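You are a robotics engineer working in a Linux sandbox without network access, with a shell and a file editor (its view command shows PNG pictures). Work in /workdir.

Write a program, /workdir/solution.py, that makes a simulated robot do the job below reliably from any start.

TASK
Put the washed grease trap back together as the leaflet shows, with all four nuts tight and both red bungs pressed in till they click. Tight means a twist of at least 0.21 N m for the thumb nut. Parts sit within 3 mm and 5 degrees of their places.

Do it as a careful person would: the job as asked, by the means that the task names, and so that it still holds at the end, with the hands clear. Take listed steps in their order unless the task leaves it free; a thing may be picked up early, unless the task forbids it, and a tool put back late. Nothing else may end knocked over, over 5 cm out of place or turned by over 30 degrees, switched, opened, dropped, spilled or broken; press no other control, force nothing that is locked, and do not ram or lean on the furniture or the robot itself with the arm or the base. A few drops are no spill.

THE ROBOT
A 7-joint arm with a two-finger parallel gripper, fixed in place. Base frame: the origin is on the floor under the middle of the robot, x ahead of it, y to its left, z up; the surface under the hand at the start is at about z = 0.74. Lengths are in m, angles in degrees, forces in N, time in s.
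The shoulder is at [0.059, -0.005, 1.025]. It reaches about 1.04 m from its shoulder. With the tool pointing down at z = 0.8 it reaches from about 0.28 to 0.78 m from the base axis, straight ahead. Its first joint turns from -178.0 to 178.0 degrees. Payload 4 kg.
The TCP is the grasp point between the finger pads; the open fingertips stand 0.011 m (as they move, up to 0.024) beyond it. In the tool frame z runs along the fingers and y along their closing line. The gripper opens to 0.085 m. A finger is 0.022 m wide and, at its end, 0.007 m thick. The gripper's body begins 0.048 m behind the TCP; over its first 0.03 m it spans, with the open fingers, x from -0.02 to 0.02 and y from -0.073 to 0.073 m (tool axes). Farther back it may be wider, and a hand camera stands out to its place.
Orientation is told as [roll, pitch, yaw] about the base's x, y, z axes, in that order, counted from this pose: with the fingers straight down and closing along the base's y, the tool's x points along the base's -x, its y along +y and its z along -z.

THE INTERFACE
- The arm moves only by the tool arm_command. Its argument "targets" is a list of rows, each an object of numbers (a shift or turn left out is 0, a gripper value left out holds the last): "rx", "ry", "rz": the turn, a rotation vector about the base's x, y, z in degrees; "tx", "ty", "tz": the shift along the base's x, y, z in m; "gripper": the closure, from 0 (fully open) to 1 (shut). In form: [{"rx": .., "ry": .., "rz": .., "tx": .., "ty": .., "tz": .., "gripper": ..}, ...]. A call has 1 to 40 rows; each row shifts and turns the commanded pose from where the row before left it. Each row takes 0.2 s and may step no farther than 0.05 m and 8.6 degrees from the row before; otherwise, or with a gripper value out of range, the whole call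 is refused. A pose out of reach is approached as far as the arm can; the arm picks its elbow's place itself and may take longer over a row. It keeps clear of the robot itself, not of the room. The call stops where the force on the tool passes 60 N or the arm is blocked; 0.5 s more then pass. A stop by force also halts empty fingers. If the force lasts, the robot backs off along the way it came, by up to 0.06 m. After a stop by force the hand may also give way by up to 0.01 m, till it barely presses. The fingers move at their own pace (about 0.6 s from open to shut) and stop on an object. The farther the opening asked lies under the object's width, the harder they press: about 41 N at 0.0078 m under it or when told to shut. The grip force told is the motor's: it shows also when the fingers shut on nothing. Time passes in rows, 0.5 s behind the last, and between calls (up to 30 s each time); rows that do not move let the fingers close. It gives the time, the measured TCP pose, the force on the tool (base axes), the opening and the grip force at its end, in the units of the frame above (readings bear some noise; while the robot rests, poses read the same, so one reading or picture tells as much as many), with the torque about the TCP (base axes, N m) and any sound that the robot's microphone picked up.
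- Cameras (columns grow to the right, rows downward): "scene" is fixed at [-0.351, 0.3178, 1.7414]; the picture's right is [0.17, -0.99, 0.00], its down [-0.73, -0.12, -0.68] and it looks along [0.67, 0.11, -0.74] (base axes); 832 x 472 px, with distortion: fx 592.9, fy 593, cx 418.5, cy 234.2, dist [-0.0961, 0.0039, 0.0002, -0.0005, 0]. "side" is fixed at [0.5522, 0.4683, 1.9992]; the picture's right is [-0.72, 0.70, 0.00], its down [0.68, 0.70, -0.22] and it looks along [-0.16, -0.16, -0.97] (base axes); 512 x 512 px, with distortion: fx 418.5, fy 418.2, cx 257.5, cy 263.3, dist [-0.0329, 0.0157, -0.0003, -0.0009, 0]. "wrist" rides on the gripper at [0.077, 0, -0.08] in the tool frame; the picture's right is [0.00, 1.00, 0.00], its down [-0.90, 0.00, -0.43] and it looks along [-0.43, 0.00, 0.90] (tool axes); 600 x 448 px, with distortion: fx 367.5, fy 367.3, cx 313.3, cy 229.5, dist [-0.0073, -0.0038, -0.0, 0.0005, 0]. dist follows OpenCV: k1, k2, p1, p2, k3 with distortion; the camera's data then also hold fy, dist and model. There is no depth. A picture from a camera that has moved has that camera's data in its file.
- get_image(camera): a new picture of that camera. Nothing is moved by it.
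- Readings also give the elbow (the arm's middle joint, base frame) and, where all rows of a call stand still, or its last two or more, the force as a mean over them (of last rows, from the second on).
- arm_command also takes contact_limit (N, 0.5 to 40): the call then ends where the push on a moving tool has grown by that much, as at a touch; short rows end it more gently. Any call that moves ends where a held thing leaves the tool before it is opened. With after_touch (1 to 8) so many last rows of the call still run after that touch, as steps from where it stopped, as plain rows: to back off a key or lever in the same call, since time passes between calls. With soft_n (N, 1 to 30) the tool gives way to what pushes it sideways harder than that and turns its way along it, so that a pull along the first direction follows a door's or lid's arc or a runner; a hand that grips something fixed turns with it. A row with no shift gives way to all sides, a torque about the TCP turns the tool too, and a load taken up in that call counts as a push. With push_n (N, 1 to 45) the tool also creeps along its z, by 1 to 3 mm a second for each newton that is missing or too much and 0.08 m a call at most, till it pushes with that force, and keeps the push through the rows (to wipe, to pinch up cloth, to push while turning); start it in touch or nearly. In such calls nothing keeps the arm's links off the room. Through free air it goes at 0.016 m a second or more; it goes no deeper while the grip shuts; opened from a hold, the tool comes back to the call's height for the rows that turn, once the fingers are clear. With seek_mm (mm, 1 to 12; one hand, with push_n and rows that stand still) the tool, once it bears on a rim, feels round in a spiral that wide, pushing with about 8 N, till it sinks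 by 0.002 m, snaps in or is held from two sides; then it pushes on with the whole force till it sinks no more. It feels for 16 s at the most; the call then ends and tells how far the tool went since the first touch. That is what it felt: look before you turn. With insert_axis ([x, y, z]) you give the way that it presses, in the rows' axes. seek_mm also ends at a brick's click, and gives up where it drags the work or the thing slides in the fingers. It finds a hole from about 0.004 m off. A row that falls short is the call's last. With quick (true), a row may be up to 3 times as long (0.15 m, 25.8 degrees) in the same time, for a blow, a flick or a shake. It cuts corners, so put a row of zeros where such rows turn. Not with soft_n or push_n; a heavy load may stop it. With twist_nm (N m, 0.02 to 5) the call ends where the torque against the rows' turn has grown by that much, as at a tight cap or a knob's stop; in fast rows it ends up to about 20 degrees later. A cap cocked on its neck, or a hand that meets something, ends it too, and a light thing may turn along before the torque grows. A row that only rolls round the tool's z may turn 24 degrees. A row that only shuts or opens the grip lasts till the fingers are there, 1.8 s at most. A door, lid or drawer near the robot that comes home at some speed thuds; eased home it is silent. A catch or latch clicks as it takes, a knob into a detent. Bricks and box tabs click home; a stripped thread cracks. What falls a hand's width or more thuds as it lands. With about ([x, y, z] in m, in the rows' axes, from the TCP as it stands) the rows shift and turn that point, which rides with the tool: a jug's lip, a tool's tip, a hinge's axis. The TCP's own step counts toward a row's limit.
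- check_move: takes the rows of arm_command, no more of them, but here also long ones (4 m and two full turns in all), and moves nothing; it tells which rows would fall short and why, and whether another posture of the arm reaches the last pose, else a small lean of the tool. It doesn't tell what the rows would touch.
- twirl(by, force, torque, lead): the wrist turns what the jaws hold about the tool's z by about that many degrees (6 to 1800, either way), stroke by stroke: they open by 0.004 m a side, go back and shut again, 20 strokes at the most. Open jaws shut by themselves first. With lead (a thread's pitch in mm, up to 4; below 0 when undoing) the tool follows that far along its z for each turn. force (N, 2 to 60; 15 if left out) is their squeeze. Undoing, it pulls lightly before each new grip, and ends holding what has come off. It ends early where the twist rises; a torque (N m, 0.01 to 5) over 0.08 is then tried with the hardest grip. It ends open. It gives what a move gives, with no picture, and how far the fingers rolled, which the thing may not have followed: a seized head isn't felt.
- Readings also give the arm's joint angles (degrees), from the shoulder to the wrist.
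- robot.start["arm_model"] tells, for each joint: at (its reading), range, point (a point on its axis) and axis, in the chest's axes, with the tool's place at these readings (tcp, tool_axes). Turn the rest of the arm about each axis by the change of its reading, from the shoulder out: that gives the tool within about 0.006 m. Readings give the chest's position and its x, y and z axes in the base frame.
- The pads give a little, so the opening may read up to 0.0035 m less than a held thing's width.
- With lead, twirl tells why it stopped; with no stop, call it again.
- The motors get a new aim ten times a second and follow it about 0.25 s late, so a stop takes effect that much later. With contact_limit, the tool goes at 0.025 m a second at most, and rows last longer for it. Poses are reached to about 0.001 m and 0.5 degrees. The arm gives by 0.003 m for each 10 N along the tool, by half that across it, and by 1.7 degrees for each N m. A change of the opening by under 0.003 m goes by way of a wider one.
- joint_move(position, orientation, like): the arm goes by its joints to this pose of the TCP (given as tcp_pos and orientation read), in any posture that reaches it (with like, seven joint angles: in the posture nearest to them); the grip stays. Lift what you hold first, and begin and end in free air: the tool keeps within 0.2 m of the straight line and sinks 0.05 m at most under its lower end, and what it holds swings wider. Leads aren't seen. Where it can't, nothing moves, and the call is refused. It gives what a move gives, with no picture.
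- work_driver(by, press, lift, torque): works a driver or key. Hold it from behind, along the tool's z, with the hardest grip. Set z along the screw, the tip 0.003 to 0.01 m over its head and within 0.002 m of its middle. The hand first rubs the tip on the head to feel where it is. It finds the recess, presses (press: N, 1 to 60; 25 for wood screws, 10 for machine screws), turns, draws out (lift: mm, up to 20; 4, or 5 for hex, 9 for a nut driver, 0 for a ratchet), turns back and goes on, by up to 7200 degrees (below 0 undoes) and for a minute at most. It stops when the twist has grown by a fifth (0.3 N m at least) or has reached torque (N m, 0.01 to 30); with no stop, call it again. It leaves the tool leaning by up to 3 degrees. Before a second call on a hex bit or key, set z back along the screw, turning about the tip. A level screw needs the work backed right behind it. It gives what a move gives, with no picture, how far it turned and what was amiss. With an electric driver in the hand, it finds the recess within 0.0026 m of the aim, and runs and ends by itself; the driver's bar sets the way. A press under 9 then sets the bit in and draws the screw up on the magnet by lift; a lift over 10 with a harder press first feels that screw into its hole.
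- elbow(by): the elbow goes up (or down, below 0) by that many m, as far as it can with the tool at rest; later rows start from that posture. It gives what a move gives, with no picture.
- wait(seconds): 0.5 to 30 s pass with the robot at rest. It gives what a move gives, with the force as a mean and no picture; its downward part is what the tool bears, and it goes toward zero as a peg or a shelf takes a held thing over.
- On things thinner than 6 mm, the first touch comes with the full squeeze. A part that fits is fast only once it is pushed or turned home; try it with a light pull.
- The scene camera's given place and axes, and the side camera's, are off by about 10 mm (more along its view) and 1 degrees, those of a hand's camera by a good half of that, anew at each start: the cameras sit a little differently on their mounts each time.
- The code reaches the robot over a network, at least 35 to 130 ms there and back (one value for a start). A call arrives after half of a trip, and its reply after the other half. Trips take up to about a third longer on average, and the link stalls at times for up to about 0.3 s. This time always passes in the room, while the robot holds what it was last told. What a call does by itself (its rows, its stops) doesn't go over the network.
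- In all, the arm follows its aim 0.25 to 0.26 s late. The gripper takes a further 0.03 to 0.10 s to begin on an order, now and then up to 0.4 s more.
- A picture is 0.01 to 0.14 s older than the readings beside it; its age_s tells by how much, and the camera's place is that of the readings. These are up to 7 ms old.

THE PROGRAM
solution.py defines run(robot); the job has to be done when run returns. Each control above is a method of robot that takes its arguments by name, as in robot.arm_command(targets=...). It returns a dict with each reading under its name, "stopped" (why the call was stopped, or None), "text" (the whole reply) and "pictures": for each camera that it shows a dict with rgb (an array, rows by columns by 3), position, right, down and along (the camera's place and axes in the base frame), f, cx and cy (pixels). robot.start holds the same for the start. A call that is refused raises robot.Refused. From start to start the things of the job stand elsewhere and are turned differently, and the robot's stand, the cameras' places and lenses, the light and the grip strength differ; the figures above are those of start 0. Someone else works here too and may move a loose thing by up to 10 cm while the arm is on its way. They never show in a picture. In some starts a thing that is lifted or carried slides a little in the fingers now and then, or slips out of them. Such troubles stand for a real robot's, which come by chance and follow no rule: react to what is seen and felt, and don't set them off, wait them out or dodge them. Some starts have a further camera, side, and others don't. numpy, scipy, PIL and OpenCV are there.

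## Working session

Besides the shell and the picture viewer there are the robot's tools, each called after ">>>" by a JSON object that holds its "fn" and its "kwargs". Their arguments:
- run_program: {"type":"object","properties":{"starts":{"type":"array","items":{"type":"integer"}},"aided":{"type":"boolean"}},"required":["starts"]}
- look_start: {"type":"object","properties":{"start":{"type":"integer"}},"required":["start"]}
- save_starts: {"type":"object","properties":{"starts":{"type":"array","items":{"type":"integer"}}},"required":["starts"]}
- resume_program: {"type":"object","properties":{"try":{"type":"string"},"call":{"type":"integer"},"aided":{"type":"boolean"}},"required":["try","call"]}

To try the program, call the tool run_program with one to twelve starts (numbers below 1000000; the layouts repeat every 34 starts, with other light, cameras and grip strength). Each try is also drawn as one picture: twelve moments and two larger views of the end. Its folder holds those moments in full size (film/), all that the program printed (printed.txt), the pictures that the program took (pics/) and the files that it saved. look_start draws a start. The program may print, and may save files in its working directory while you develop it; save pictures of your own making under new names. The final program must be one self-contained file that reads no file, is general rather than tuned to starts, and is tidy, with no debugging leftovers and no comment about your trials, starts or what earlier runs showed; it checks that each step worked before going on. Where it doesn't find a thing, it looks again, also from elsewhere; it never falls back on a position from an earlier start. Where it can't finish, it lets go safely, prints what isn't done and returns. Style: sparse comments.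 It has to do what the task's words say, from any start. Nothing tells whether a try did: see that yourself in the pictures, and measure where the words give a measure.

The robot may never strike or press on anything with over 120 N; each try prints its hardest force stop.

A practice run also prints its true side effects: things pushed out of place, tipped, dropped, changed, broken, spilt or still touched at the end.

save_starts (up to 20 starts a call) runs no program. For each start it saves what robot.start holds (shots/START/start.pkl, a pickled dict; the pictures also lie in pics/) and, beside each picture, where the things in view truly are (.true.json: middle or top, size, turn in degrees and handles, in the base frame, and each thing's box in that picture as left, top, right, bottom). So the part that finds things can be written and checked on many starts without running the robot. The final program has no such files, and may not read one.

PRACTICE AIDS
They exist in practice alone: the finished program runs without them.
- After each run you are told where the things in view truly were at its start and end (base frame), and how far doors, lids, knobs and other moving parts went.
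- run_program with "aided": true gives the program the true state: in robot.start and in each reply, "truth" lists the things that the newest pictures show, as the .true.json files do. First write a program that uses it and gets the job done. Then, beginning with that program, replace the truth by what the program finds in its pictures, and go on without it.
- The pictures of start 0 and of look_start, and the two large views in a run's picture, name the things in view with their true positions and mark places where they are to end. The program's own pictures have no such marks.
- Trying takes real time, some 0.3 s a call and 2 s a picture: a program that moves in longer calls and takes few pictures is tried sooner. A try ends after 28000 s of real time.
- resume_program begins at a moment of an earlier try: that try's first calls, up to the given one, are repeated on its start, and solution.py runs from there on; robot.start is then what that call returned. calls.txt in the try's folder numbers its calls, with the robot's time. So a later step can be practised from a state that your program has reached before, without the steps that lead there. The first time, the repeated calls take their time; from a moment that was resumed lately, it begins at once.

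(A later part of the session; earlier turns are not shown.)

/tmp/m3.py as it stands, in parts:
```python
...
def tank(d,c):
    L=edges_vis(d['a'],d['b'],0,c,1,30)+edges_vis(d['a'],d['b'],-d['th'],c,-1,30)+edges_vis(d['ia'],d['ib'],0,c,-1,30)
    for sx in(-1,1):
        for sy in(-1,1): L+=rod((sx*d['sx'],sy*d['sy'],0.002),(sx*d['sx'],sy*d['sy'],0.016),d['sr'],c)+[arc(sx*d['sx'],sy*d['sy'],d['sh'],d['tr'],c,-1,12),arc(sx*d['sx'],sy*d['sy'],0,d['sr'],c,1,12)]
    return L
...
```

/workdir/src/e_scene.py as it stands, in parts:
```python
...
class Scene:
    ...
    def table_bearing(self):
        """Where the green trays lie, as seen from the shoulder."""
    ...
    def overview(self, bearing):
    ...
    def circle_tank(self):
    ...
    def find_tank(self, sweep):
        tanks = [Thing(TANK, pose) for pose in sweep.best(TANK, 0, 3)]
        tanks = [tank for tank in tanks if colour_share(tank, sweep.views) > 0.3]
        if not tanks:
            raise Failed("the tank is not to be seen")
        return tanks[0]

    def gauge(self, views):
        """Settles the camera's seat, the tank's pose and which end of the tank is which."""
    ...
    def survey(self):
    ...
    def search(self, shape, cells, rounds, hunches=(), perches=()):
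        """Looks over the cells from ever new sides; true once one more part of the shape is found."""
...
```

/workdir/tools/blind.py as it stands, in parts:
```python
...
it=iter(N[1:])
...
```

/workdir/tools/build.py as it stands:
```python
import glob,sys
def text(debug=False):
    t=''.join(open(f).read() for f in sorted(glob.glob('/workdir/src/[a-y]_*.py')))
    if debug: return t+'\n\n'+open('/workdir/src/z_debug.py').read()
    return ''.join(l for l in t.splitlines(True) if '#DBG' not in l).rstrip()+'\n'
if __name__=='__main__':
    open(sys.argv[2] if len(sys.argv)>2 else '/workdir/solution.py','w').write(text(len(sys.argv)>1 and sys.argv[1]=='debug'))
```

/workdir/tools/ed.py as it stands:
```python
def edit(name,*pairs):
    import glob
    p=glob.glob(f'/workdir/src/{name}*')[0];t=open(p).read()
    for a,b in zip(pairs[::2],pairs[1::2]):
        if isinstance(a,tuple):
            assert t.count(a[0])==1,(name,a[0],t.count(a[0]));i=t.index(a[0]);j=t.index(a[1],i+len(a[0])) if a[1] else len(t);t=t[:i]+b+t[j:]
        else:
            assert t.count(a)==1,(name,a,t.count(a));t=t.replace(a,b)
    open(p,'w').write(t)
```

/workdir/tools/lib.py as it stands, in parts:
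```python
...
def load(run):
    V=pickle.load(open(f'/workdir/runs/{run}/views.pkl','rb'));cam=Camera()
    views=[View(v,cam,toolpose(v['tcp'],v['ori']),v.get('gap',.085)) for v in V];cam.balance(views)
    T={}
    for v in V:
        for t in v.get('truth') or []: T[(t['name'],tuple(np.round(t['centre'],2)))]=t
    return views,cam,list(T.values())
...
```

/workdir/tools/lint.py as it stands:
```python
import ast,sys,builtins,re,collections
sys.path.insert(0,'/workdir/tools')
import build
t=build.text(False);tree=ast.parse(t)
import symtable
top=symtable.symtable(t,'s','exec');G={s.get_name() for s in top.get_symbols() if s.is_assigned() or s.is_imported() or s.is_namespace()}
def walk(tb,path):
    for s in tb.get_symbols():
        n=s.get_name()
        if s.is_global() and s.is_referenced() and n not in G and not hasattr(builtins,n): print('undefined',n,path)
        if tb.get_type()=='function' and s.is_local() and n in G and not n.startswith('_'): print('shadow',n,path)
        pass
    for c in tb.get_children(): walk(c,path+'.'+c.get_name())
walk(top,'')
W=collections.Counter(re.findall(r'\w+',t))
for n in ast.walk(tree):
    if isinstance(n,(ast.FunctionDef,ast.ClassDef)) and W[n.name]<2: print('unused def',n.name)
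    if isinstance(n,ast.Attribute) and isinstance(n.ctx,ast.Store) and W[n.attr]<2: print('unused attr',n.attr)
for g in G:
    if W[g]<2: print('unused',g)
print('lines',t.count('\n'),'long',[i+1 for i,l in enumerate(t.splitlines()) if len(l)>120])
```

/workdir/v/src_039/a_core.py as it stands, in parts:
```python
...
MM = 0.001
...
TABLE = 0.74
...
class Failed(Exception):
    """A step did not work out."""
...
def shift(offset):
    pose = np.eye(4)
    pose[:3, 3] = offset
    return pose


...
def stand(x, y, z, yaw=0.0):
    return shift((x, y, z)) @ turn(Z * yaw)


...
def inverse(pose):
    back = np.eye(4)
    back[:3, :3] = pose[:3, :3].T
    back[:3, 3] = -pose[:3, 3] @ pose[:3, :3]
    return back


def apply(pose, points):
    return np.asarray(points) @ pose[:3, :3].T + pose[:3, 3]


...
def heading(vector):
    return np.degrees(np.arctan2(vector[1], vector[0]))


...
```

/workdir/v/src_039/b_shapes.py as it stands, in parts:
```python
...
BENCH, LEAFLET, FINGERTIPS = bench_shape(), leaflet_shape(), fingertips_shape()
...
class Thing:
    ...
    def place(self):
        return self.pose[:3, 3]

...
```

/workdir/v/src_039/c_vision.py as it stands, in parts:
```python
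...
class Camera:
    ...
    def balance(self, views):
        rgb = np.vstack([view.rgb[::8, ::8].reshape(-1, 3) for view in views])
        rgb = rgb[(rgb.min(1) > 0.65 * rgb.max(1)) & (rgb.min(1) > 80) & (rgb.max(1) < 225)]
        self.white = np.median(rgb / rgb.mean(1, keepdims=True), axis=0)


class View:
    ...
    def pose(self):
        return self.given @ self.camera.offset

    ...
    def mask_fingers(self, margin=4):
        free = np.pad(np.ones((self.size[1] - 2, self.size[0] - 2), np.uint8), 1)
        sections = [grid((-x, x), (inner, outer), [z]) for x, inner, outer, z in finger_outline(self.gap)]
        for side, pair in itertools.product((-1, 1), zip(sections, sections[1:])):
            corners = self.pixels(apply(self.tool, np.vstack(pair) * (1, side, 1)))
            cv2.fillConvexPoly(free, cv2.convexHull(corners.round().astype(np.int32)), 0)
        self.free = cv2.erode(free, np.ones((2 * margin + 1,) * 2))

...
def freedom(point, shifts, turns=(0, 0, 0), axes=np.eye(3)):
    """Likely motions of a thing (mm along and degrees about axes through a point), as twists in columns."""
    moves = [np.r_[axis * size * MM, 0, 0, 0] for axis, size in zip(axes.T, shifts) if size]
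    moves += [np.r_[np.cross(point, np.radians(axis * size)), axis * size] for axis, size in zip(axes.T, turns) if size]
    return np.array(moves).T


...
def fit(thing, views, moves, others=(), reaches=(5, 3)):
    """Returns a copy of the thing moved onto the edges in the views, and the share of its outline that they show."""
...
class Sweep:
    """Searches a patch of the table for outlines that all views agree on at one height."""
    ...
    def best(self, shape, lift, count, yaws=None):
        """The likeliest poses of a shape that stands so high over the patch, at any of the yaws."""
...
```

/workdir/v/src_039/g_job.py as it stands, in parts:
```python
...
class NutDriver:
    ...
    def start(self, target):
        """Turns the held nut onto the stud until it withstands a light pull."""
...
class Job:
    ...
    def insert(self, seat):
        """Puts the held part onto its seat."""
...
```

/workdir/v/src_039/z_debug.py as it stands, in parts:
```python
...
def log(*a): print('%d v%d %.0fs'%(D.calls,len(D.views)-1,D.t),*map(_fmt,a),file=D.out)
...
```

```bash
cd /workdir && grep -n "def bench_shape" -A 22 src/b_shapes.py; ls shots | tr '\n' ' '; export OMP_NUM_THREADS=1 OPENBLAS_NUM_THREADS=1; cat > /tmp/t6.py <<'E'
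b=a.facing=s.table_bearing();views=s.overview(b);a.camera.balance(views)
for v in views: v.mask_fingers(25)
sweep = Sweep(views, stand(0, 0, TABLE, b) @ shift(X * 0.5), (0.55, 0.85), 2.5 * MM, 2)
B=[fit(Thing(BENCH, pose), views, freedom(pose[:3, 3], (10, 10, 0), Z), reaches=(16, 10, 6)) for pose in sweep.best(BENCH, 0, 24, range(-25, 26))]
s.bench,s.tank=B[0][0],s.find_tank(sweep);views+=s.circle_tank()
for v in views: v.mask_fingers(25)
s.gauge(views)
R=[]
for i,(t,sc) in enumerate(B):
    u,sc2=fit(t, views, freedom(t.place, (10, 10, 0), Z), [s.tank], (10, 5, 3))
    R.append((round(sc2,2),i,round(sc,2),u.place.round(3)[:2].tolist(),round(heading(u.pose[:,0]),1),apply(inverse(u.pose),s.tank.place).round(3)[:2].tolist()))
print(sys.argv[1],'firstbest',max(range(len(B)),key=lambda i:B[i][1]))
for r in sorted(R,reverse=True)[:4]: print('  ',*r)
E
(for r in 039_124 039_125 039_126 039_127 039_128 039_129 039_130 039_131 039_132; do python3 tools/blind.py $r "$(cat /tmp/t6.py)" | grep -v time; done > /tmp/o1.txt &  for r in 039_133 039_134 039_135 036_103 036_107 036_110 036_113 038_118 038_122; do python3 tools/blind.py $r "$(cat /tmp/t6.py)" | grep -v time; done > /tmp/o2.txt; wait); cat /tmp/o1.txt /tmp/o2.txt
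```

```text
233:def bench_shape():
234-    """The table, from the middle of its front edge, with the wall at its right."""
235-    shape = Shape("bench", 0, 360)
236-    shape.line((0, -600, 0), (0, 600, 0), step=15)
237-    for y in (-600, 600):
238-        shape.line((0, y, 0), (450, y, 0), step=15)
239-    shape.block(400, 600, -40, 0, x=400)
240-    shape.block(1000, 100, -700, 1500, x=400, y=-700)
241-    return shape
242-
243-
244-def leaflet_shape():
245-    """The board with its printed grid, x running up from its foot."""
246-    shape = Shape("leaflet")
247-    for x in LEAFLET_RULES:
248-        shape.line((x, -200, 0), (x, 200, 0), step=12)
249-    for y in (-210, -201, -100, 0, 100, 201, 210):
250-        shape.line((96 if y == -100 else 8, y, 0), (270, y, 0), step=12)
251-    shape.block(152, 212, -4, 0, x=150)
252-    return shape
253-
254-
255-def fingertips_shape():
0 1 10 103 107 11 110 113 118 12 122 124 125 126 127 128 129 13 130 131 132 133 134 135 14 15 16 17 18 19 2 20 21 22 23 24 25 26 27 28 29 3 30 31 32 33 34 35 36 37 38 39 4 5 6 7 8 9 0 v-1 0s gauge 0.76 [0.22 0.668] [0.479 0.537 0.74] [3.03 7.96 0.21]
039_124 firstbest 23
   0.82 0 0.45 [0.243, 0.248] 45.0 [0.371, 0.037]
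   0.73 4 0.41 [0.137, 0.354] 45.0 [0.371, -0.113]
   0.68 6 0.43 [-0.042, 0.534] 44.9 [0.371, -0.366]
   0.63 21 0.32 [0.183, 0.309] 45.0 [0.371, -0.049]
0 v-1 0s gauge 0.803 [0.227 0.708] [0.489 0.495 0.741] [-2.63 -1.86 -5.04]
039_125 firstbest 0
   0.73 0 0.52 [0.209, 0.213] 45.0 [0.398, 0.001]
   0.7 6 0.44 [-0.076, 0.498] 44.9 [0.398, -0.401]
   0.69 4 0.42 [0.102, 0.32] 45.0 [0.398, -0.15]
   0.57 8 0.4 [0.464, -0.043] 45.0 [0.398, 0.363]
0 v-1 0s gauge 0.81 [0.705 0.267] [0.462 0.469 0.74] [0.464 3.85 8.25]
039_126 firstbest 2
   0.73 0 0.48 [0.242, 0.177] 44.9 [0.362, 0.051]
   0.66 4 0.42 [-0.012, 0.432] 44.8 [0.362, -0.308]
   0.65 3 0.44 [0.167, 0.252] 44.9 [0.362, -0.055]
   0.56 7 0.36 [0.325, 0.094] 44.9 [0.362, 0.169]
0 v-1 0s gauge 0.718 [0.194 0.613] [0.488 0.486 0.74] [-1.37 -3.39 8.53]
039_127 firstbest 0
   0.83 0 0.65 [0.28, 0.282] 45.0 [0.291, -0.003]
   0.73 1 0.6 [0.173, 0.389] 45.0 [0.291, -0.155]
   0.68 4 0.6 [-0.005, 0.567] 45.0 [0.291, -0.406]
   0.65 11 0.52 [-0.026, 0.589] 45.0 [0.291, -0.436]
0 v-1 0s gauge 0.794 [0.255 0.685] [0.767 -0.004 0.74] [-4.6 7.7 -7.03]
039_128 firstbest 3
   0.84 9 0.46 [0.397, 0.003] -0.0 [0.37, -0.007]
   0.81 8 0.43 [0.397, 0.003] -0.0 [0.37, -0.007]
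   0.73 3 0.47 [0.397, 0.153] -0.0 [0.37, -0.157]
   0.72 12 0.38 [0.397, 0.405] -0.0 [0.37, -0.409]
0 v-1 0s gauge 0.737 [0.178 0.575] [0.399 0.478 0.74] [-0.403 -6.67 1.93]
039_129 firstbest 4
   0.74 0 0.4 [0.209, 0.282] 45.0 [0.273, 0.003]
   0.7 1 0.43 [0.101, 0.391] 45.0 [0.273, -0.15]
   0.66 4 0.57 [-0.074, 0.565] 45.0 [0.273, -0.396]
   0.65 7 0.37 [0.107, 0.384] 45.0 [0.273, -0.141]
0 v-1 0s gauge 0.8 [0.187 0.634] [0.457 0.403 0.74] [-4.66 -0.323 -3.89]
039_130 firstbest 0
   0.77 0 0.61 [0.243, 0.178] 45.0 [0.311, 0.008]
   0.65 6 0.49 [-0.045, 0.466] 44.9 [0.311, -0.399]
   0.64 3 0.52 [0.132, 0.289] 45.0 [0.311, -0.149]
   0.56 18 0.44 [0.206, 0.215] 45.0 [0.311, -0.045]
0 v-1 0s gauge 0.682 [0.549 0.197] [0.74 -0.049 0.74] [1.31 3.55 4.18]
039_131 firstbest 0
   0.75 0 0.48 [0.346, -0.047] 0.0 [0.394, -0.002]
   0.73 14 0.39 [0.346, -0.047] 0.0 [0.394, -0.002]
   0.68 3 0.45 [0.347, 0.358] -0.1 [0.395, -0.406]
   0.67 2 0.45 [0.346, 0.103] 0.0 [0.394, -0.151]
0 v-1 0s gauge 0.713 [0.596 0.193] [0.489 0.493 0.74] [1.11 3.3 -2.75]
039_132 firstbest 0
   0.81 0 0.54 [0.245, 0.247] 44.9 [0.346, 0.001]
   0.71 2 0.45 [0.138, 0.354] 44.9 [0.346, -0.15]
   0.69 10 0.35 [0.141, 0.352] 44.9 [0.346, -0.146]
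   0.66 4 0.47 [-0.036, 0.529] 44.9 [0.346, -0.397]
0 v-1 0s gauge 0.747 [0.643 0.231] [0.412 0.51 0.74] [-10.5 -4.99 2.21]
039_133 firstbest 22
   0.75 0 0.3 [0.172, 0.248] 44.8 [0.355, 0.017]
   0.65 3 0.3 [0.066, 0.355] 44.9 [0.355, -0.134]
   0.54 6 0.32 [-0.11, 0.533] 44.8 [0.355, -0.384]
   0.53 2 0.35 [0.2, 0.275] 45.0 [0.316, 0.017]
0 v-1 0s gauge 0.789 [0.197 0.644] [0.415 0.473 0.74] [-6.15 0.11 2.32]
039_134 firstbest 3
   0.8 0 0.46 [0.207, 0.283] 45.0 [0.281, -0.012]
   0.75 1 0.42 [0.1, 0.39] 45.0 [0.281, -0.164]
   0.73 3 0.46 [-0.077, 0.568] 45.0 [0.281, -0.415]
   0.61 8 0.36 [0.174, 0.316] 45.0 [0.281, -0.059]
0 v-1 0s gauge 0.763 [0.193 0.634] [0.428 0.496 0.74] [0.938 1.96 -2.86]
039_135 firstbest 0
   0.82 4 0.61 [0.208, 0.283] 45.0 [0.306, -0.004]
   0.82 0 0.65 [0.208, 0.283] 45.0 [0.306, -0.004]
   0.74 1 0.57 [0.099, 0.392] 45.0 [0.306, -0.159]
   0.69 2 0.58 [-0.079, 0.571] 45.0 [0.306, -0.411]
0 v-1 0s gauge 0.746 [0.638 0.2] [0.562 0.001 0.74] [-0.354 -1.89 8.51]
036_103 firstbest 1
   0.75 0 0.4 [0.247, 0.002] -0.1 [0.315, -0.001]
   0.63 1 0.44 [0.248, 0.385] -0.2 [0.316, -0.383]
   0.59 2 0.39 [0.247, 0.132] -0.1 [0.315, -0.131]
   0.56 4 0.37 [0.248, 0.428] -0.2 [0.316, -0.426]
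0 v-1 0s gauge 0.74 [0.199 0.632] [0.504 0.47 0.74] [-2.51 -0.593 9.24]
036_107 firstbest 2
   0.8 0 0.5 [0.314, 0.248] 45.0 [0.291, 0.023]
   0.71 5 0.46 [0.209, 0.354] 44.9 [0.291, -0.127]
   0.66 2 0.5 [0.034, 0.529] 45.0 [0.291, -0.374]
   0.6 13 0.35 [-0.007, 0.57] 44.9 [0.291, -0.433]
0 v-1 0s gauge 0.754 [0.2 0.649] [0.699 -0.037 0.74] [2.7 3.4 3.46]
036_110 firstbest 0
   0.83 0 0.6 [0.397, -0.049] -0.0 [0.302, 0.012]
   0.67 6 0.49 [0.397, 0.354] -0.1 [0.302, -0.391]
   0.67 5 0.48 [0.397, 0.102] -0.0 [0.302, -0.139]
   0.66 4 0.56 [0.397, -0.406] 0.0 [0.302, 0.369]
0 v-1 0s gauge 0.812 [0.191 0.725] [0.301 -0.436 0.741] [-5.12 -0.45 1.65]
036_113 firstbest 0
   0.77 0 0.67 [0.106, -0.244] -45.1 [0.273, 0.003]
   0.69 2 0.6 [0.391, 0.04] -45.2 [0.274, -0.399]
   0.64 1 0.6 [0.211, -0.139] -45.2 [0.274, -0.145]
   0.62 15 0.48 [0.414, 0.062] -45.2 [0.274, -0.431]
0 v-1 0s gauge 0.773 [0.205 0.665] [0.677 0.033 0.74] [3.59 -2.12 -5.78]
038_118 firstbest 1
   0.8 0 0.34 [0.398, 0.052] 0.0 [0.279, -0.019]
   0.73 3 0.35 [0.398, 0.203] 0.0 [0.279, -0.17]
   0.67 8 0.37 [0.398, 0.451] 0.0 [0.279, -0.418]
   0.6 15 0.26 [0.398, 0.131] 0.0 [0.279, -0.098]
0 v-1 0s gauge 0.719 [0.174 0.586] [0.506 0.301 0.74] [5.15 3.44 -0.812]
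038_122 firstbest 14
   0.72 14 0.79 [-0.16, 0.831] 42.7 [0.129, -0.841]
   0.69 0 0.39 [0.313, 0.106] 44.9 [0.274, 0.003]
   0.68 12 0.32 [0.313, 0.106] 44.9 [0.274, 0.003]
   0.59 10 0.28 [0.211, 0.209] 44.9 [0.274, -0.142]
```

```bash
cd /workdir && ls shots/0 shots/0/pics; python3 - <<'E'
import json,glob
d=json.load(open(glob.glob('/workdir/shots/0/pics/*scene.true.json')[0]))
print(type(d), (list(d.keys()) if isinstance(d,dict) else None))
L=d if isinstance(d,list) else d.get('things',d)
for t in L: print(t if not isinstance(t,dict) else {k:t[k] for k in list(t)[:4]})
E
ls runs | tr '\n' ' ' | tail -c 3000; grep -h "bench" runs/*/log*.txt runs/*/printed.txt 2>/dev/null | head -5
```

```text
shots/0:
pics
start.pkl

shots/0/pics:
000_scene.json
000_scene.png
000_scene.true.json
000_side.json
000_side.png
000_side.true.json
000_wrist.json
000_wrist.png
000_wrist.true.json
<class 'dict'> ['time_s', 'things']
{'name': 'grease trap tank', 'centre': [0.516, 0.389, 0.808], 'size': [0.312, 0.166, 0.136], 'yaw': 129.0}
{'name': 'strainer basket', 'centre': [0.585, 0.015, 0.794], 'size': [0.071, 0.138, 0.1], 'yaw': 135.0}
{'name': 'slotted black baffle', 'centre': [0.685, 0.145, 0.795], 'size': [0.004, 0.142, 0.102], 'yaw': 45.0}
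{'name': 'blue weir baffle', 'centre': [0.652, 0.112, 0.795], 'size': [0.004, 0.142, 0.102], 'yaw': 45.0}
{'name': 'orange outlet baffle', 'centre': [0.719, 0.179, 0.795], 'size': [0.004, 0.142, 0.102], 'yaw': 45.0}
{'name': 'enzyme cartridge', 'centre': [0.518, 0.058, 0.788], 'size': [0.025, 0.025, 0.088], 'yaw': -142.0}
{'name': 'white standpipe', 'centre': [0.492, -0.056, 0.773], 'size': [0.032, 0.032, 0.066], 'yaw': 73.0}
{'name': 'grey trap bell', 'centre': [0.718, -0.169, 0.773], 'size': [0.056, 0.056, 0.066], 'yaw': 116.0}
{'name': 'grease trap lid', 'centre': [0.215, 0.685, 0.777], 'size': [0.312, 0.166, 0.043], 'yaw': 140.0}
{'name': 'nylon collar', 'centre': [0.44, 0.289, 0.744], 'size': [0.018, 0.018, 0.009], 'yaw': 118.0}
{'name': 'nylon collar', 'centre': [0.463, 0.206, 0.744], 'size': [0.018, 0.018, 0.009], 'yaw': -54.0}
{'name': 'nylon collar', 'centre': [0.448, 0.167, 0.748], 'size': [0.018, 0.018, 0.009], 'yaw': -90.0}
{'name': 'nylon collar', 'centre': [0.409, 0.03, 0.744], 'size': [0.018, 0.018, 0.009], 'yaw': 65.0}
{'name': 'thumb nut', 'centre': [0.199, 0.351, 0.747], 'size': [0.028, 0.028, 0.015], 'yaw': 134.0}
{'name': 'thumb nut', 'centre': [0.435, 0.097, 0.751], 'size': [0.028, 0.028, 0.015], 'yaw': 171.0}
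{'name': 'thumb nut', 'centre': [0.318, 0.135, 0.747], 'size': [0.028, 0.028, 0.015], 'yaw': -3.0}
003_start6 004_start1 005_start1 006_start1 007_start1 008_start1 009_start1 010_start1 011_start0 011_start11 011_start13 011_start18 011_start2 011_start22 011_start24 011_start26 011_start29 011_start4 011_start5 011_start8 012_start1 013_start1 014_start1 015_start1 016_start1 016_start13 016_start22 017_start0 017_start11 017_start13 017_start18 017_start22 017_start24 017_start29 017_start3 017_start5 017_start8 018_start5 019_start18 020_start10 020_start12 020_start14 020_start15 020_start16 020_start17 020_start19 020_start24 020_start29 020_start6 020_start7 020_start9 021_start20 021_start21 021_start23 021_start25 021_start27 021_start28 021_start30 021_start31 021_start32 021_start33 021_start6 021_start9 022_start33 023_start20 024_start68 024_start69 024_start70 024_start71 024_start72 024_start76 024_start78 024_start79 024_start81 024_start86 024_start90 024_start94 025_start90 026_start90 027_start0 027_start1 027_start12 027_start13 027_start18 027_start2 027_start20 027_start27 027_start3 027_start4 027_start7 027_start9 028_start0 028_start1 028_start12 028_start13 028_start18 028_start2 028_start20 028_start27 028_start3 028_start4 028_start7 028_start9 029_start40 029_start41 029_start42 029_start43 029_start44 029_start45 029_start46 029_start47 029_start48 029_start49 029_start50 029_start51 030_start33 030_start5 031_start33 031_start5 032_start33 032_start5 033_start33 033_start5 034_start52 034_start53 034_start54 034_start55 034_start56 034_start57 034_start58 034_start59 034_start60 034_start61 034_start62 034_start73 035_start53 035_start54 035_start58 035_start73 036_start102 036_start103 036_start104 036_start105 036_start106 036_start107 036_start108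 036_start109 036_start110 036_start111 036_start112 036_start113 038_start103 038_start107 038_start114 038_start115 038_start116 038_start117 038_start118 038_start119 038_start120 038_start121 038_start122 038_start123 039_start124 039_start125 039_start126 039_start127 039_start128 039_start129 039_start130 039_start131 039_start132 039_start133 039_start134 039_start135 23 v10 47s bench [0.732 0.616 0.616] [0.247 0.003 0.74] -0.169
23 v10 47s bench [0.739 0.613 0.624] [0.247 0.003 0.74] -0.161
23 v10 47s bench [0.73 0.606 0.622] [0.247 0.003 0.74] -0.174
23 v10 47s bench [0.722 0.613 0.626] [0.247 0.003 0.74] -0.136
23 v10 44s bench [0.821 0.731 0.651] [0.279 0.212 0.74] 44.9
```

```bash
cd /workdir && python3 - <<'E'
import glob,re,numpy as np
R={}
for f in sorted(glob.glob('runs/*/log*.txt')):
    t=open(f).read()
    b=re.search(r'bench \[([^\]]*)\] \[([^\]]*)\] (\S+)',t);g=re.findall(r'gauge \S+ \[[^\]]*\] \[([^\]]*)\]',t)
    if b and g:
        n=int(re.search(r'start(\d+)',f)[1]);p=np.array(b[2].split(),float);h=np.radians(float(b[3]));q=np.array(g[0].split(),float)-p
        R.setdefault(n%34,[]).append((n,round(q[0]*np.cos(h)+q[1]*np.sin(h),3),round(-q[0]*np.sin(h)+q[1]*np.cos(h),3),b[1]))
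for k in sorted(R): print(k,[tuple(map(lambda v:v if isinstance(v,(int,str)) else float(v),r)) for r in R[k][-2:]])
E
```

```text
(no output)
```

```bash
cd /workdir && python3 - <<'E'
import glob,re,numpy as np
R={}
for f in sorted(glob.glob('runs/*/*.txt')):
    t=open(f).read()
    b=re.search(r'bench \[([^\]]*)\] \[([^\]]*)\] (\S+)',t);g=re.findall(r'gauge \S+ \[[^\]]*\] \[([^\]]*)\]',t)
    if b and g:
        n=int(re.search(r'start(\d+)',f)[1]);p=np.array(b[2].split(),float);h=np.radians(float(b[3]));q=np.array(g[0].split(),float)-p
        R.setdefault(n%34,{})[n]=(n,round(q[0]*np.cos(h)+q[1]*np.sin(h),3),round(-q[0]*np.sin(h)+q[1]*np.cos(h),3),b[1])
for k in sorted(R): print(k,[tuple(map(lambda v:v if isinstance(v,(int,str)) else float(v),r)) for r in list(R[k].values())[-2:]])
E
```

```text
0 [(0, 0.344, 0.007, '0.738 0.549 0.645'), (68, 0.344, 0.008, '0.725 0.626 0.496')]
1 [(1, 0.316, -0.002, '0.723 0.641 0.614'), (69, 0.316, -0.002, '0.767 0.766 0.593')]
2 [(70, 0.367, 0.006, '0.825 0.825 0.676'), (2, 0.366, 0.007, '0.787 0.721 0.676')]
3 [(3, 0.375, -0.002, '0.76 0.453 0.505'), (71, 0.375, -0.001, '0.762 0.502 0.665')]
4 [(72, 0.366, -0.018, '0.775 0.532 0.662'), (4, 0.366, -0.018, '0.764 0.554 0.298')]
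5 [(5, 0.292, 0.023, '0.809 0.418 0.445'), (73, 0.291, 0.023, '0.72 0.831 0.741')]
6 [(6, 0.276, -0.014, '0.781 0.694 0.397'), (40, 0.276, -0.009, '0.868 0.744 0.695')]
7 [(7, 0.321, 0.004, '0.801 0.693 0.698'), (41, 0.322, 0.006, '0.77 0.688 0.447')]
8 [(76, 0.302, 0.011, '0.832 0.496 0.494'), (42, 0.301, 0.011, '0.452 0.337 0.798')]
9 [(9, 0.293, -0.001, '0.793 0.364 0.467'), (43, 0.293, -0.001, '0.808 0.7 0.488')]
10 [(78, 0.373, -0.006, '0.803 0.804 0.745'), (44, 0.373, -0.004, '0.801 0.725 0.417')]
11 [(79, 0.273, 0.002, '0.728 0.585 0.729'), (45, 0.274, 0.003, '0.733 0.527 0.615')]
12 [(12, 0.303, 0.014, '0.817 0.784 0.756'), (46, 0.303, 0.015, '0.778 0.751 0.666')]
13 [(81, 0.36, 0.04, '0.766 0.692 0.638'), (47, 0.361, 0.037, '0.789 0.694 0.542')]
14 [(14, 0.308, 0.018, '0.817 0.703 0.41'), (48, 0.308, 0.021, '0.665 0.766 0.763')]
15 [(15, 0.272, -0.004, '0.719 0.267 0.394'), (49, 0.273, 0.002, '0.722 0.613 0.613')]
16 [(16, 0.279, -0.019, '0.832 0.484 0.401'), (50, 0.279, -0.018, '0.414 0.797 0.38')]
17 [(17, 0.31, 0.001, '0.757 0.632 0.67'), (51, 0.31, 0.001, '0.763 0.416 0.636')]
18 [(86, 0.347, -0.018, '0.815 0.638 0.655'), (52, 0.347, -0.021, '0.823 0.651 0.667')]
19 [(19, 0.325, 0.008, '0.758 0.407 0.661'), (53, 0.324, 0.006, '0.72 0.722 0.681')]
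20 [(20, 0.274, 0.003, '0.707 0.605 0.408'), (54, 0.274, 0.003, '0.675 0.59 0.469')]
21 [(21, 0.327, 0.006, '0.801 0.684 0.414'), (55, 0.328, 0.007, '0.78 0.667 0.814')]
22 [(90, 0.371, 0.038, '0.613 0.809 0.568'), (56, 0.37, 0.039, '0.807 0.615 0.544')]
23 [(23, 0.397, 0.002, '0.728 0.441 0.431'), (57, 0.399, 0.002, '0.755 0.485 0.49')]
24 [(24, 0.361, 0.051, '0.684 0.512 0.623'), (58, 0.361, 0.051, '0.457 0.724 0.64')]
25 [(25, 0.29, -0.004, '0.887 0.601 0.779'), (59, 0.291, -0.003, '0.846 0.729 0.584')]
26 [(94, 0.369, -0.008, '0.838 0.622 0.596'), (60, 0.369, -0.007, '0.659 0.868 0.596')]
27 [(27, 0.272, 0.004, '0.773 0.456 0.717'), (61, 0.273, 0.005, '0.776 0.692 0.629')]
28 [(28, 0.31, 0.008, '0.787 0.511 0.472'), (62, 0.311, 0.01, '0.775 0.527 0.457')]
29 [(29, 0.393, -0.002, '0.791 0.783 0.711')]
30 [(30, 0.346, 0.001, '0.813 0.565 0.696')]
31 [(31, 0.355, 0.019, '0.717 0.517 0.674')]
32 [(32, 0.281, -0.011, '0.757 0.694 0.41')]
33 [(33, 0.306, -0.004, '0.788 0.717 0.658')]
```

```bash
cd /workdir && export OMP_NUM_THREADS=1 OPENBLAS_NUM_THREADS=1 && python3 - <<'E'
import sys;sys.path.insert(0,'/workdir/tools')
from ed import edit
edit('e_','''            benches = [fit(Thing(BENCH, pose), views, freedom(pose[:3, 3], (10, 10, 0), Z), reaches=(16, 10, 6))
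                       for pose in sweep.best(BENCH, 0, 3, range(-25, 26))]
            if not benches:
                raise Failed("the table is not to be seen")
            self.bench, self.tank = benches[0][0], self.find_tank(sweep)
            self.fixtures = [self.bench]
''','''            self.tank = self.find_tank(sweep)
            benches = self.find_benches(sweep)
            self.bench, self.fixtures = benches[0], benches[:1]
''','''        benches = [fit(bench, views, freedom(bench.place, (10, 10, 0), Z), [self.tank], (10, 5, 3))
                   for bench, _ in benches]
''','''        benches = [fit(bench, views, freedom(bench.place, (10, 10, 0), Z), [self.tank], (10, 5, 3))
                   for bench in benches]
''','''    def gauge(self, views):
''','''    def find_benches(self, sweep):
        """The likeliest places of the table, preferring those that have the tank halfway along it."""
        poses = sweep.best(BENCH, 0, 60, range(-25, 26))
        if not poses:
            raise Failed("the table is not to be seen")
        halfway = [pose for pose in poses if abs(apply(inverse(pose), self.tank.place)[1]) < 0.09]
        return [fit(Thing(BENCH, pose), sweep.views, freedom(pose[:3, 3], (10, 10, 0), Z), reaches=(16, 10, 6))[0]
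                for pose in (halfway or poses)[:5]]

    def gauge(self, views):
''')
E
python3 tools/build.py; python3 tools/lint.py
cat > /tmp/t7.py <<'E'
Scene.find_leaflet=lambda s,v:[]
Scene.take_stock=Scene.find_trays=lambda s,v:None
s.survey();print(sys.argv[1],apply(inverse(s.bench.pose),s.tank.place).round(3))
E
(for r in 039_124 039_125 039_126 039_127 039_128 039_129 039_130 039_131 039_132; do python3 tools/blind.py $r "$(cat /tmp/t7.py)" | grep -v "time\|gauge"; done > /tmp/o1.txt &  for r in 039_133 039_134 039_135 036_103 036_107 036_110 036_113 038_118 038_122; do python3 tools/blind.py $r "$(cat /tmp/t7.py)" | grep -v "time\|gauge"; done > /tmp/o2.txt; wait); cat /tmp/o1.txt /tmp/o2.txt; python3 tools/blind.py 039_128 "s.survey()" | cut -c1-150
```

```text
shadow hy .Shape.frame
shadow hy .Shape.block
shadow hy .tray_shape
undefined self .Scene.top
unused def run
unused run
lines 2334 long []
0 v-1 0s bench [0.816 0.587 0.311 0.426 0.423] [0.243 0.248 0.74] 45
039_124 [0.371 0.037 0.   ]
0 v-1 0s bench [0.728 0.472 0.275 0.313 0.35] [0.209 0.213 0.74] 45
039_125 [0.398 0.001 0.001]
0 v-1 0s bench [0.728 0.384 0.652 0.438 0.358] [0.242 0.177 0.74] 44.9
039_126 [0.362 0.051 0.   ]
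0 v-1 0s bench [0.827 0.508 0.633 0.333 0.31] [0.28 0.282 0.74] 45
039_127 [ 0.291 -0.003 -0.   ]
0 v-1 0s bench [0.538 0.557 0.413 0.424 0.808] [0.397 0.003 0.74] -0.013
039_128 [ 0.37  -0.007  0.   ]
0 v-1 0s bench [0.743 0.46 0.266 0.294 0.346] [0.209 0.282 0.74] 45
039_129 [0.273 0.003 0.   ]
0 v-1 0s bench [0.773 0.517 0.473 0.296 0.309] [0.243 0.178 0.74] 45
039_130 [0.311 0.008 0.   ]
0 v-1 0s bench [0.748 0.456 0.278 0.73 0.318] [0.346 -0.047 0.74] 0.009
039_131 [ 0.394 -0.002 -0.   ]
0 v-1 0s bench [0.815 0.519 0.325 0.378 0.352] [0.245 0.247 0.74] 44.9
039_132 [0.346 0.001 0.   ]
0 v-1 0s bench [0.75 0.525 0.521 0.327 0.375] [0.172 0.248 0.74] 44.8
039_133 [0.355 0.017 0.   ]
0 v-1 0s bench [0.8 0.407 0.612 0.296 0.231] [0.207 0.283 0.74] 45
039_134 [ 0.281 -0.012  0.   ]
0 v-1 0s bench [0.816 0.503 0.815 0.573 0.647] [0.208 0.283 0.74] 45
039_135 [ 0.306 -0.004 -0.   ]
0 v-1 0s bench [0.753 0.451 0.485 0.323 0.18] [0.247 0.002 0.74] -0.144
036_103 [ 0.315 -0.001  0.   ]
0 v-1 0s bench [0.797 0.409 0.261 0.27 0.25] [0.314 0.248 0.74] 45
036_107 [0.291 0.023 0.   ]
0 v-1 0s bench [0.832 0.515 0.366 0.586 0.636] [0.397 -0.049 0.74] -0.009
036_110 [0.302 0.012 0.   ]
0 v-1 0s bench [0.773 0.563 0.555 0.526 0.49] [0.106 -0.244 0.74] -45.1
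036_113 [0.273 0.003 0.001]
0 v-1 0s bench [0.801 0.457 0.291 0.35 0.331] [0.398 0.052 0.74] 0.043
038_118 [ 0.279 -0.019  0.   ]
0 v-1 0s bench [0.688 0.328 0.498 0.682 0.264] [0.313 0.106 0.74] 44.9
038_122 [0.274 0.003 0.   ]
0 v-1 0s gauge 0.794 [0.255 0.685] [0.767 -0.004 0.74] [-4.6 7.7 -7.03]
0 v-1 0s bench [0.538 0.557 0.413 0.424 0.808] [0.397 0.003 0.74] -0.013
0 v-1 0s leaflet [0.775 0.396 0.815 0.821 0.821 0.214]
0 v-1 0s spot lid [0.639 0.426 0.776] 2.65 0.785 <?>
0 v-1 0s spot basket [0.556 -0.285 0.795] 0.000 0.794 <?>
0 v-1 0s spot orange baffle [0.735 -0.283 0.796] 1.42 0.705 <?>
0 v-1 0s spot blue baffle [0.639 -0.282 0.796] 0.429 0.796 <?>
0 v-1 0s spot black baffle [0.687 -0.283 0.796] 0.265 0.76 <?>
0 v-1 0s spot bell [0.466 -0.279 0.776] 0.000 0.763 <?>
0 v-1 0s spot cartridge [0.414 -0.36 0.784] 0.000 0.813 <?>
0 v-1 0s spot standpipe [0.536 -0.466 0.774] 0.000 0.833 <?>
0 v-1 0s spot bung [0.52 -0.146 0.755] 0.000 0.766 <?>
0 v-1 0s spot bung [0.524 0.13 0.755] 0.000 0.744 <?>
0 v-1 0s spot nut [0.487 0.020 0.752] 0.000 0.895 <?>
0 v-1 0s spot nut [0.41 -0.020 0.748] 0.000 0.878 <?>
0 v-1 0s spot nut [0.413 -0.088 0.749] 0.000 0.877 <?>
0 v-1 0s spot nut [0.467 0.132 0.751] 0.000 0.805 <?>
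0 v-1 0s spot collar [0.41 0.054 0.745] 0.000 0.868 <?>
0 v-1 0s spot collar [0.407 0.148 0.745] 0.000 0.853 <?>
0 v-1 0s spot collar [0.485 -0.077 0.749] 0.000 0.851 <?>
0 v-1 0s spot collar [0.534 0.053 0.749] 0.000 0.842 <?>
0 v-1 0s tray 0 [0.605 -0.319 0.738] 0.833
0 v-1 0s tray 1 [0.605 0.337 0.738] 0.794
0 v-1 0s tray 2 [0.495 0.004 0.739] 0.725
time 16.81522226333618
```

```bash
cd /workdir && export OMP_NUM_THREADS=1 OPENBLAS_NUM_THREADS=1 && sed -i 's/(halfway or poses)\[:5\]/(halfway or poses)[:10]/' src/e_scene.py
(for r in 039_124 039_125 039_126 039_127 039_128 039_129 039_130 039_131 039_132; do python3 tools/blind.py $r "$(cat /tmp/t7.py)" | grep -v "time\|gauge"; done > /tmp/o1.txt &  for r in 039_133 039_134 039_135 036_103 036_107 036_110 036_113 038_118 038_122; do python3 tools/blind.py $r "$(cat /tmp/t7.py)" | grep -v "time\|gauge"; done > /tmp/o2.txt; wait); cat /tmp/o1.txt /tmp/o2.txt | paste - - | cut -c10-170
python3 tools/build.py; python3 tools/lint.py; cp solution.py v/final_040.py; cp -r src v/src_040; grep -c "DBG\|log(" solution.py; grep -n "log(" solution.py; diff v/final_039.py solution.py
```

```text
bench [0.816 0.587 0.311 0.426 0.423 0.632 0.627 0.402 0.147] [0.243 0.248 0.74] 45	039_124 [0.371 0.037 0.   ]
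bench [0.728 0.472 0.275 0.313 0.35 0.374 0.56 0.385 0.353 0.286] [0.209 0.213 0.74] 45	039_125 [0.398 0.001 0.001]
bench [0.728 0.384 0.652 0.438 0.358 0.302 0.403 0.353 0.339 0.361] [0.242 0.177 0.74] 44.9	039_126 [0.362 0.051 0.   ]
bench [0.827 0.508 0.633 0.333 0.31 0.178 0.319] [0.28 0.282 0.74] 45	039_127 [ 0.291 -0.003 -0.   ]
bench [0.538 0.557 0.413 0.424 0.808 0.837 0.399 0.277 0.414 0.345] [0.397 0.003 0.74] -0.009	039_128 [ 0.37  -0.007  0.   ]
bench [0.743 0.46 0.266 0.294 0.346 0.238 0.38 0.338 0.279] [0.209 0.282 0.74] 45	039_129 [0.273 0.003 0.   ]
bench [0.773 0.517 0.473 0.296 0.309 0.283 0.561 0.366 0.383 0.233] [0.243 0.178 0.74] 45	039_130 [0.311 0.008 0.   ]
bench [0.748 0.456 0.278 0.73 0.318 0.196 0.19 0.322 0.244 0.242] [0.346 -0.047 0.74] 0.009	039_131 [ 0.394 -0.002 -0.   ]
bench [0.815 0.519 0.325 0.378 0.352 0.363 0.26 0.171 0.205] [0.245 0.247 0.74] 44.9	039_132 [0.346 0.001 0.   ]
bench [0.75 0.525 0.521 0.327 0.375 0.324 0.162] [0.172 0.248 0.74] 44.8	039_133 [0.355 0.017 0.   ]
bench [0.8 0.407 0.612 0.296 0.231] [0.207 0.283 0.74] 45	039_134 [ 0.281 -0.012  0.   ]
bench [0.816 0.503 0.815 0.573 0.647 0.639 0.269 0.501 0.355 0.21] [0.208 0.283 0.74] 45	039_135 [ 0.306 -0.004 -0.   ]
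bench [0.753 0.451 0.485 0.323 0.18 0.334 0.414 0.159 0.143] [0.247 0.002 0.74] -0.144	036_103 [ 0.315 -0.001  0.   ]
bench [0.797 0.409 0.261 0.27 0.25 0.251 0.181 0.23] [0.314 0.248 0.74] 45	036_107 [0.291 0.023 0.   ]
bench [0.832 0.515 0.366 0.586 0.636 0.349 0.274 0.334] [0.397 -0.049 0.74] -0.009	036_110 [0.302 0.012 0.   ]
bench [0.773 0.563 0.555 0.526 0.49 0.386 0.346 0.371 0.295 0.308] [0.106 -0.244 0.74] -45.1	036_113 [0.273 0.003 0.001]
bench [0.801 0.457 0.291 0.35 0.331 0.151 0.219 0.298 0.157] [0.398 0.052 0.74] 0.043	038_118 [ 0.279 -0.019  0.   ]
bench [0.688 0.328 0.498 0.682 0.264 0.435 0.21 0.234 0.277 0.336] [0.313 0.106 0.74] 44.9	038_122 [0.274 0.003 0.   ]
shadow hy .Shape.frame
shadow hy .Shape.block
shadow hy .tray_shape
undefined self .Scene.top
unused def run
unused run
lines 2334 long []
2
565:        dx, dy, xx, yy, xy = gradients(np.log(self.rgb + 60))
773:                flat = view.flatten(np.log(view.rgb + 60), plane, self.size)
1271a1272,1280
>     def find_benches(self, sweep):
>         """The likeliest places of the table, preferring those that have the tank halfway along it."""
>         poses = sweep.best(BENCH, 0, 60, range(-25, 26))
>         if not poses:
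>             raise Failed("the table is not to be seen")
>         halfway = [pose for pose in poses if abs(apply(inverse(pose), self.tank.place)[1]) < 0.09]
>         return [fit(Thing(BENCH, pose), sweep.views, freedom(pose[:3, 3], (10, 10, 0), Z), reaches=(16, 10, 6))[0]
>                 for pose in (halfway or poses)[:10]]
> 
1317,1322c1326,1328
<             benches = [fit(Thing(BENCH, pose), views, freedom(pose[:3, 3], (10, 10, 0), Z), reaches=(16, 10, 6))
<                        for pose in sweep.best(BENCH, 0, 3, range(-25, 26))]
<             if not benches:
<                 raise Failed("the table is not to be seen")
<             self.bench, self.tank = benches[0][0], self.find_tank(sweep)
<             self.fixtures = [self.bench]
---
>             self.tank = self.find_tank(sweep)
>             benches = self.find_benches(sweep)
>             self.bench, self.fixtures = benches[0], benches[:1]
1331c1337
<                    for bench, _ in benches]
---
>                    for bench in benches]
```

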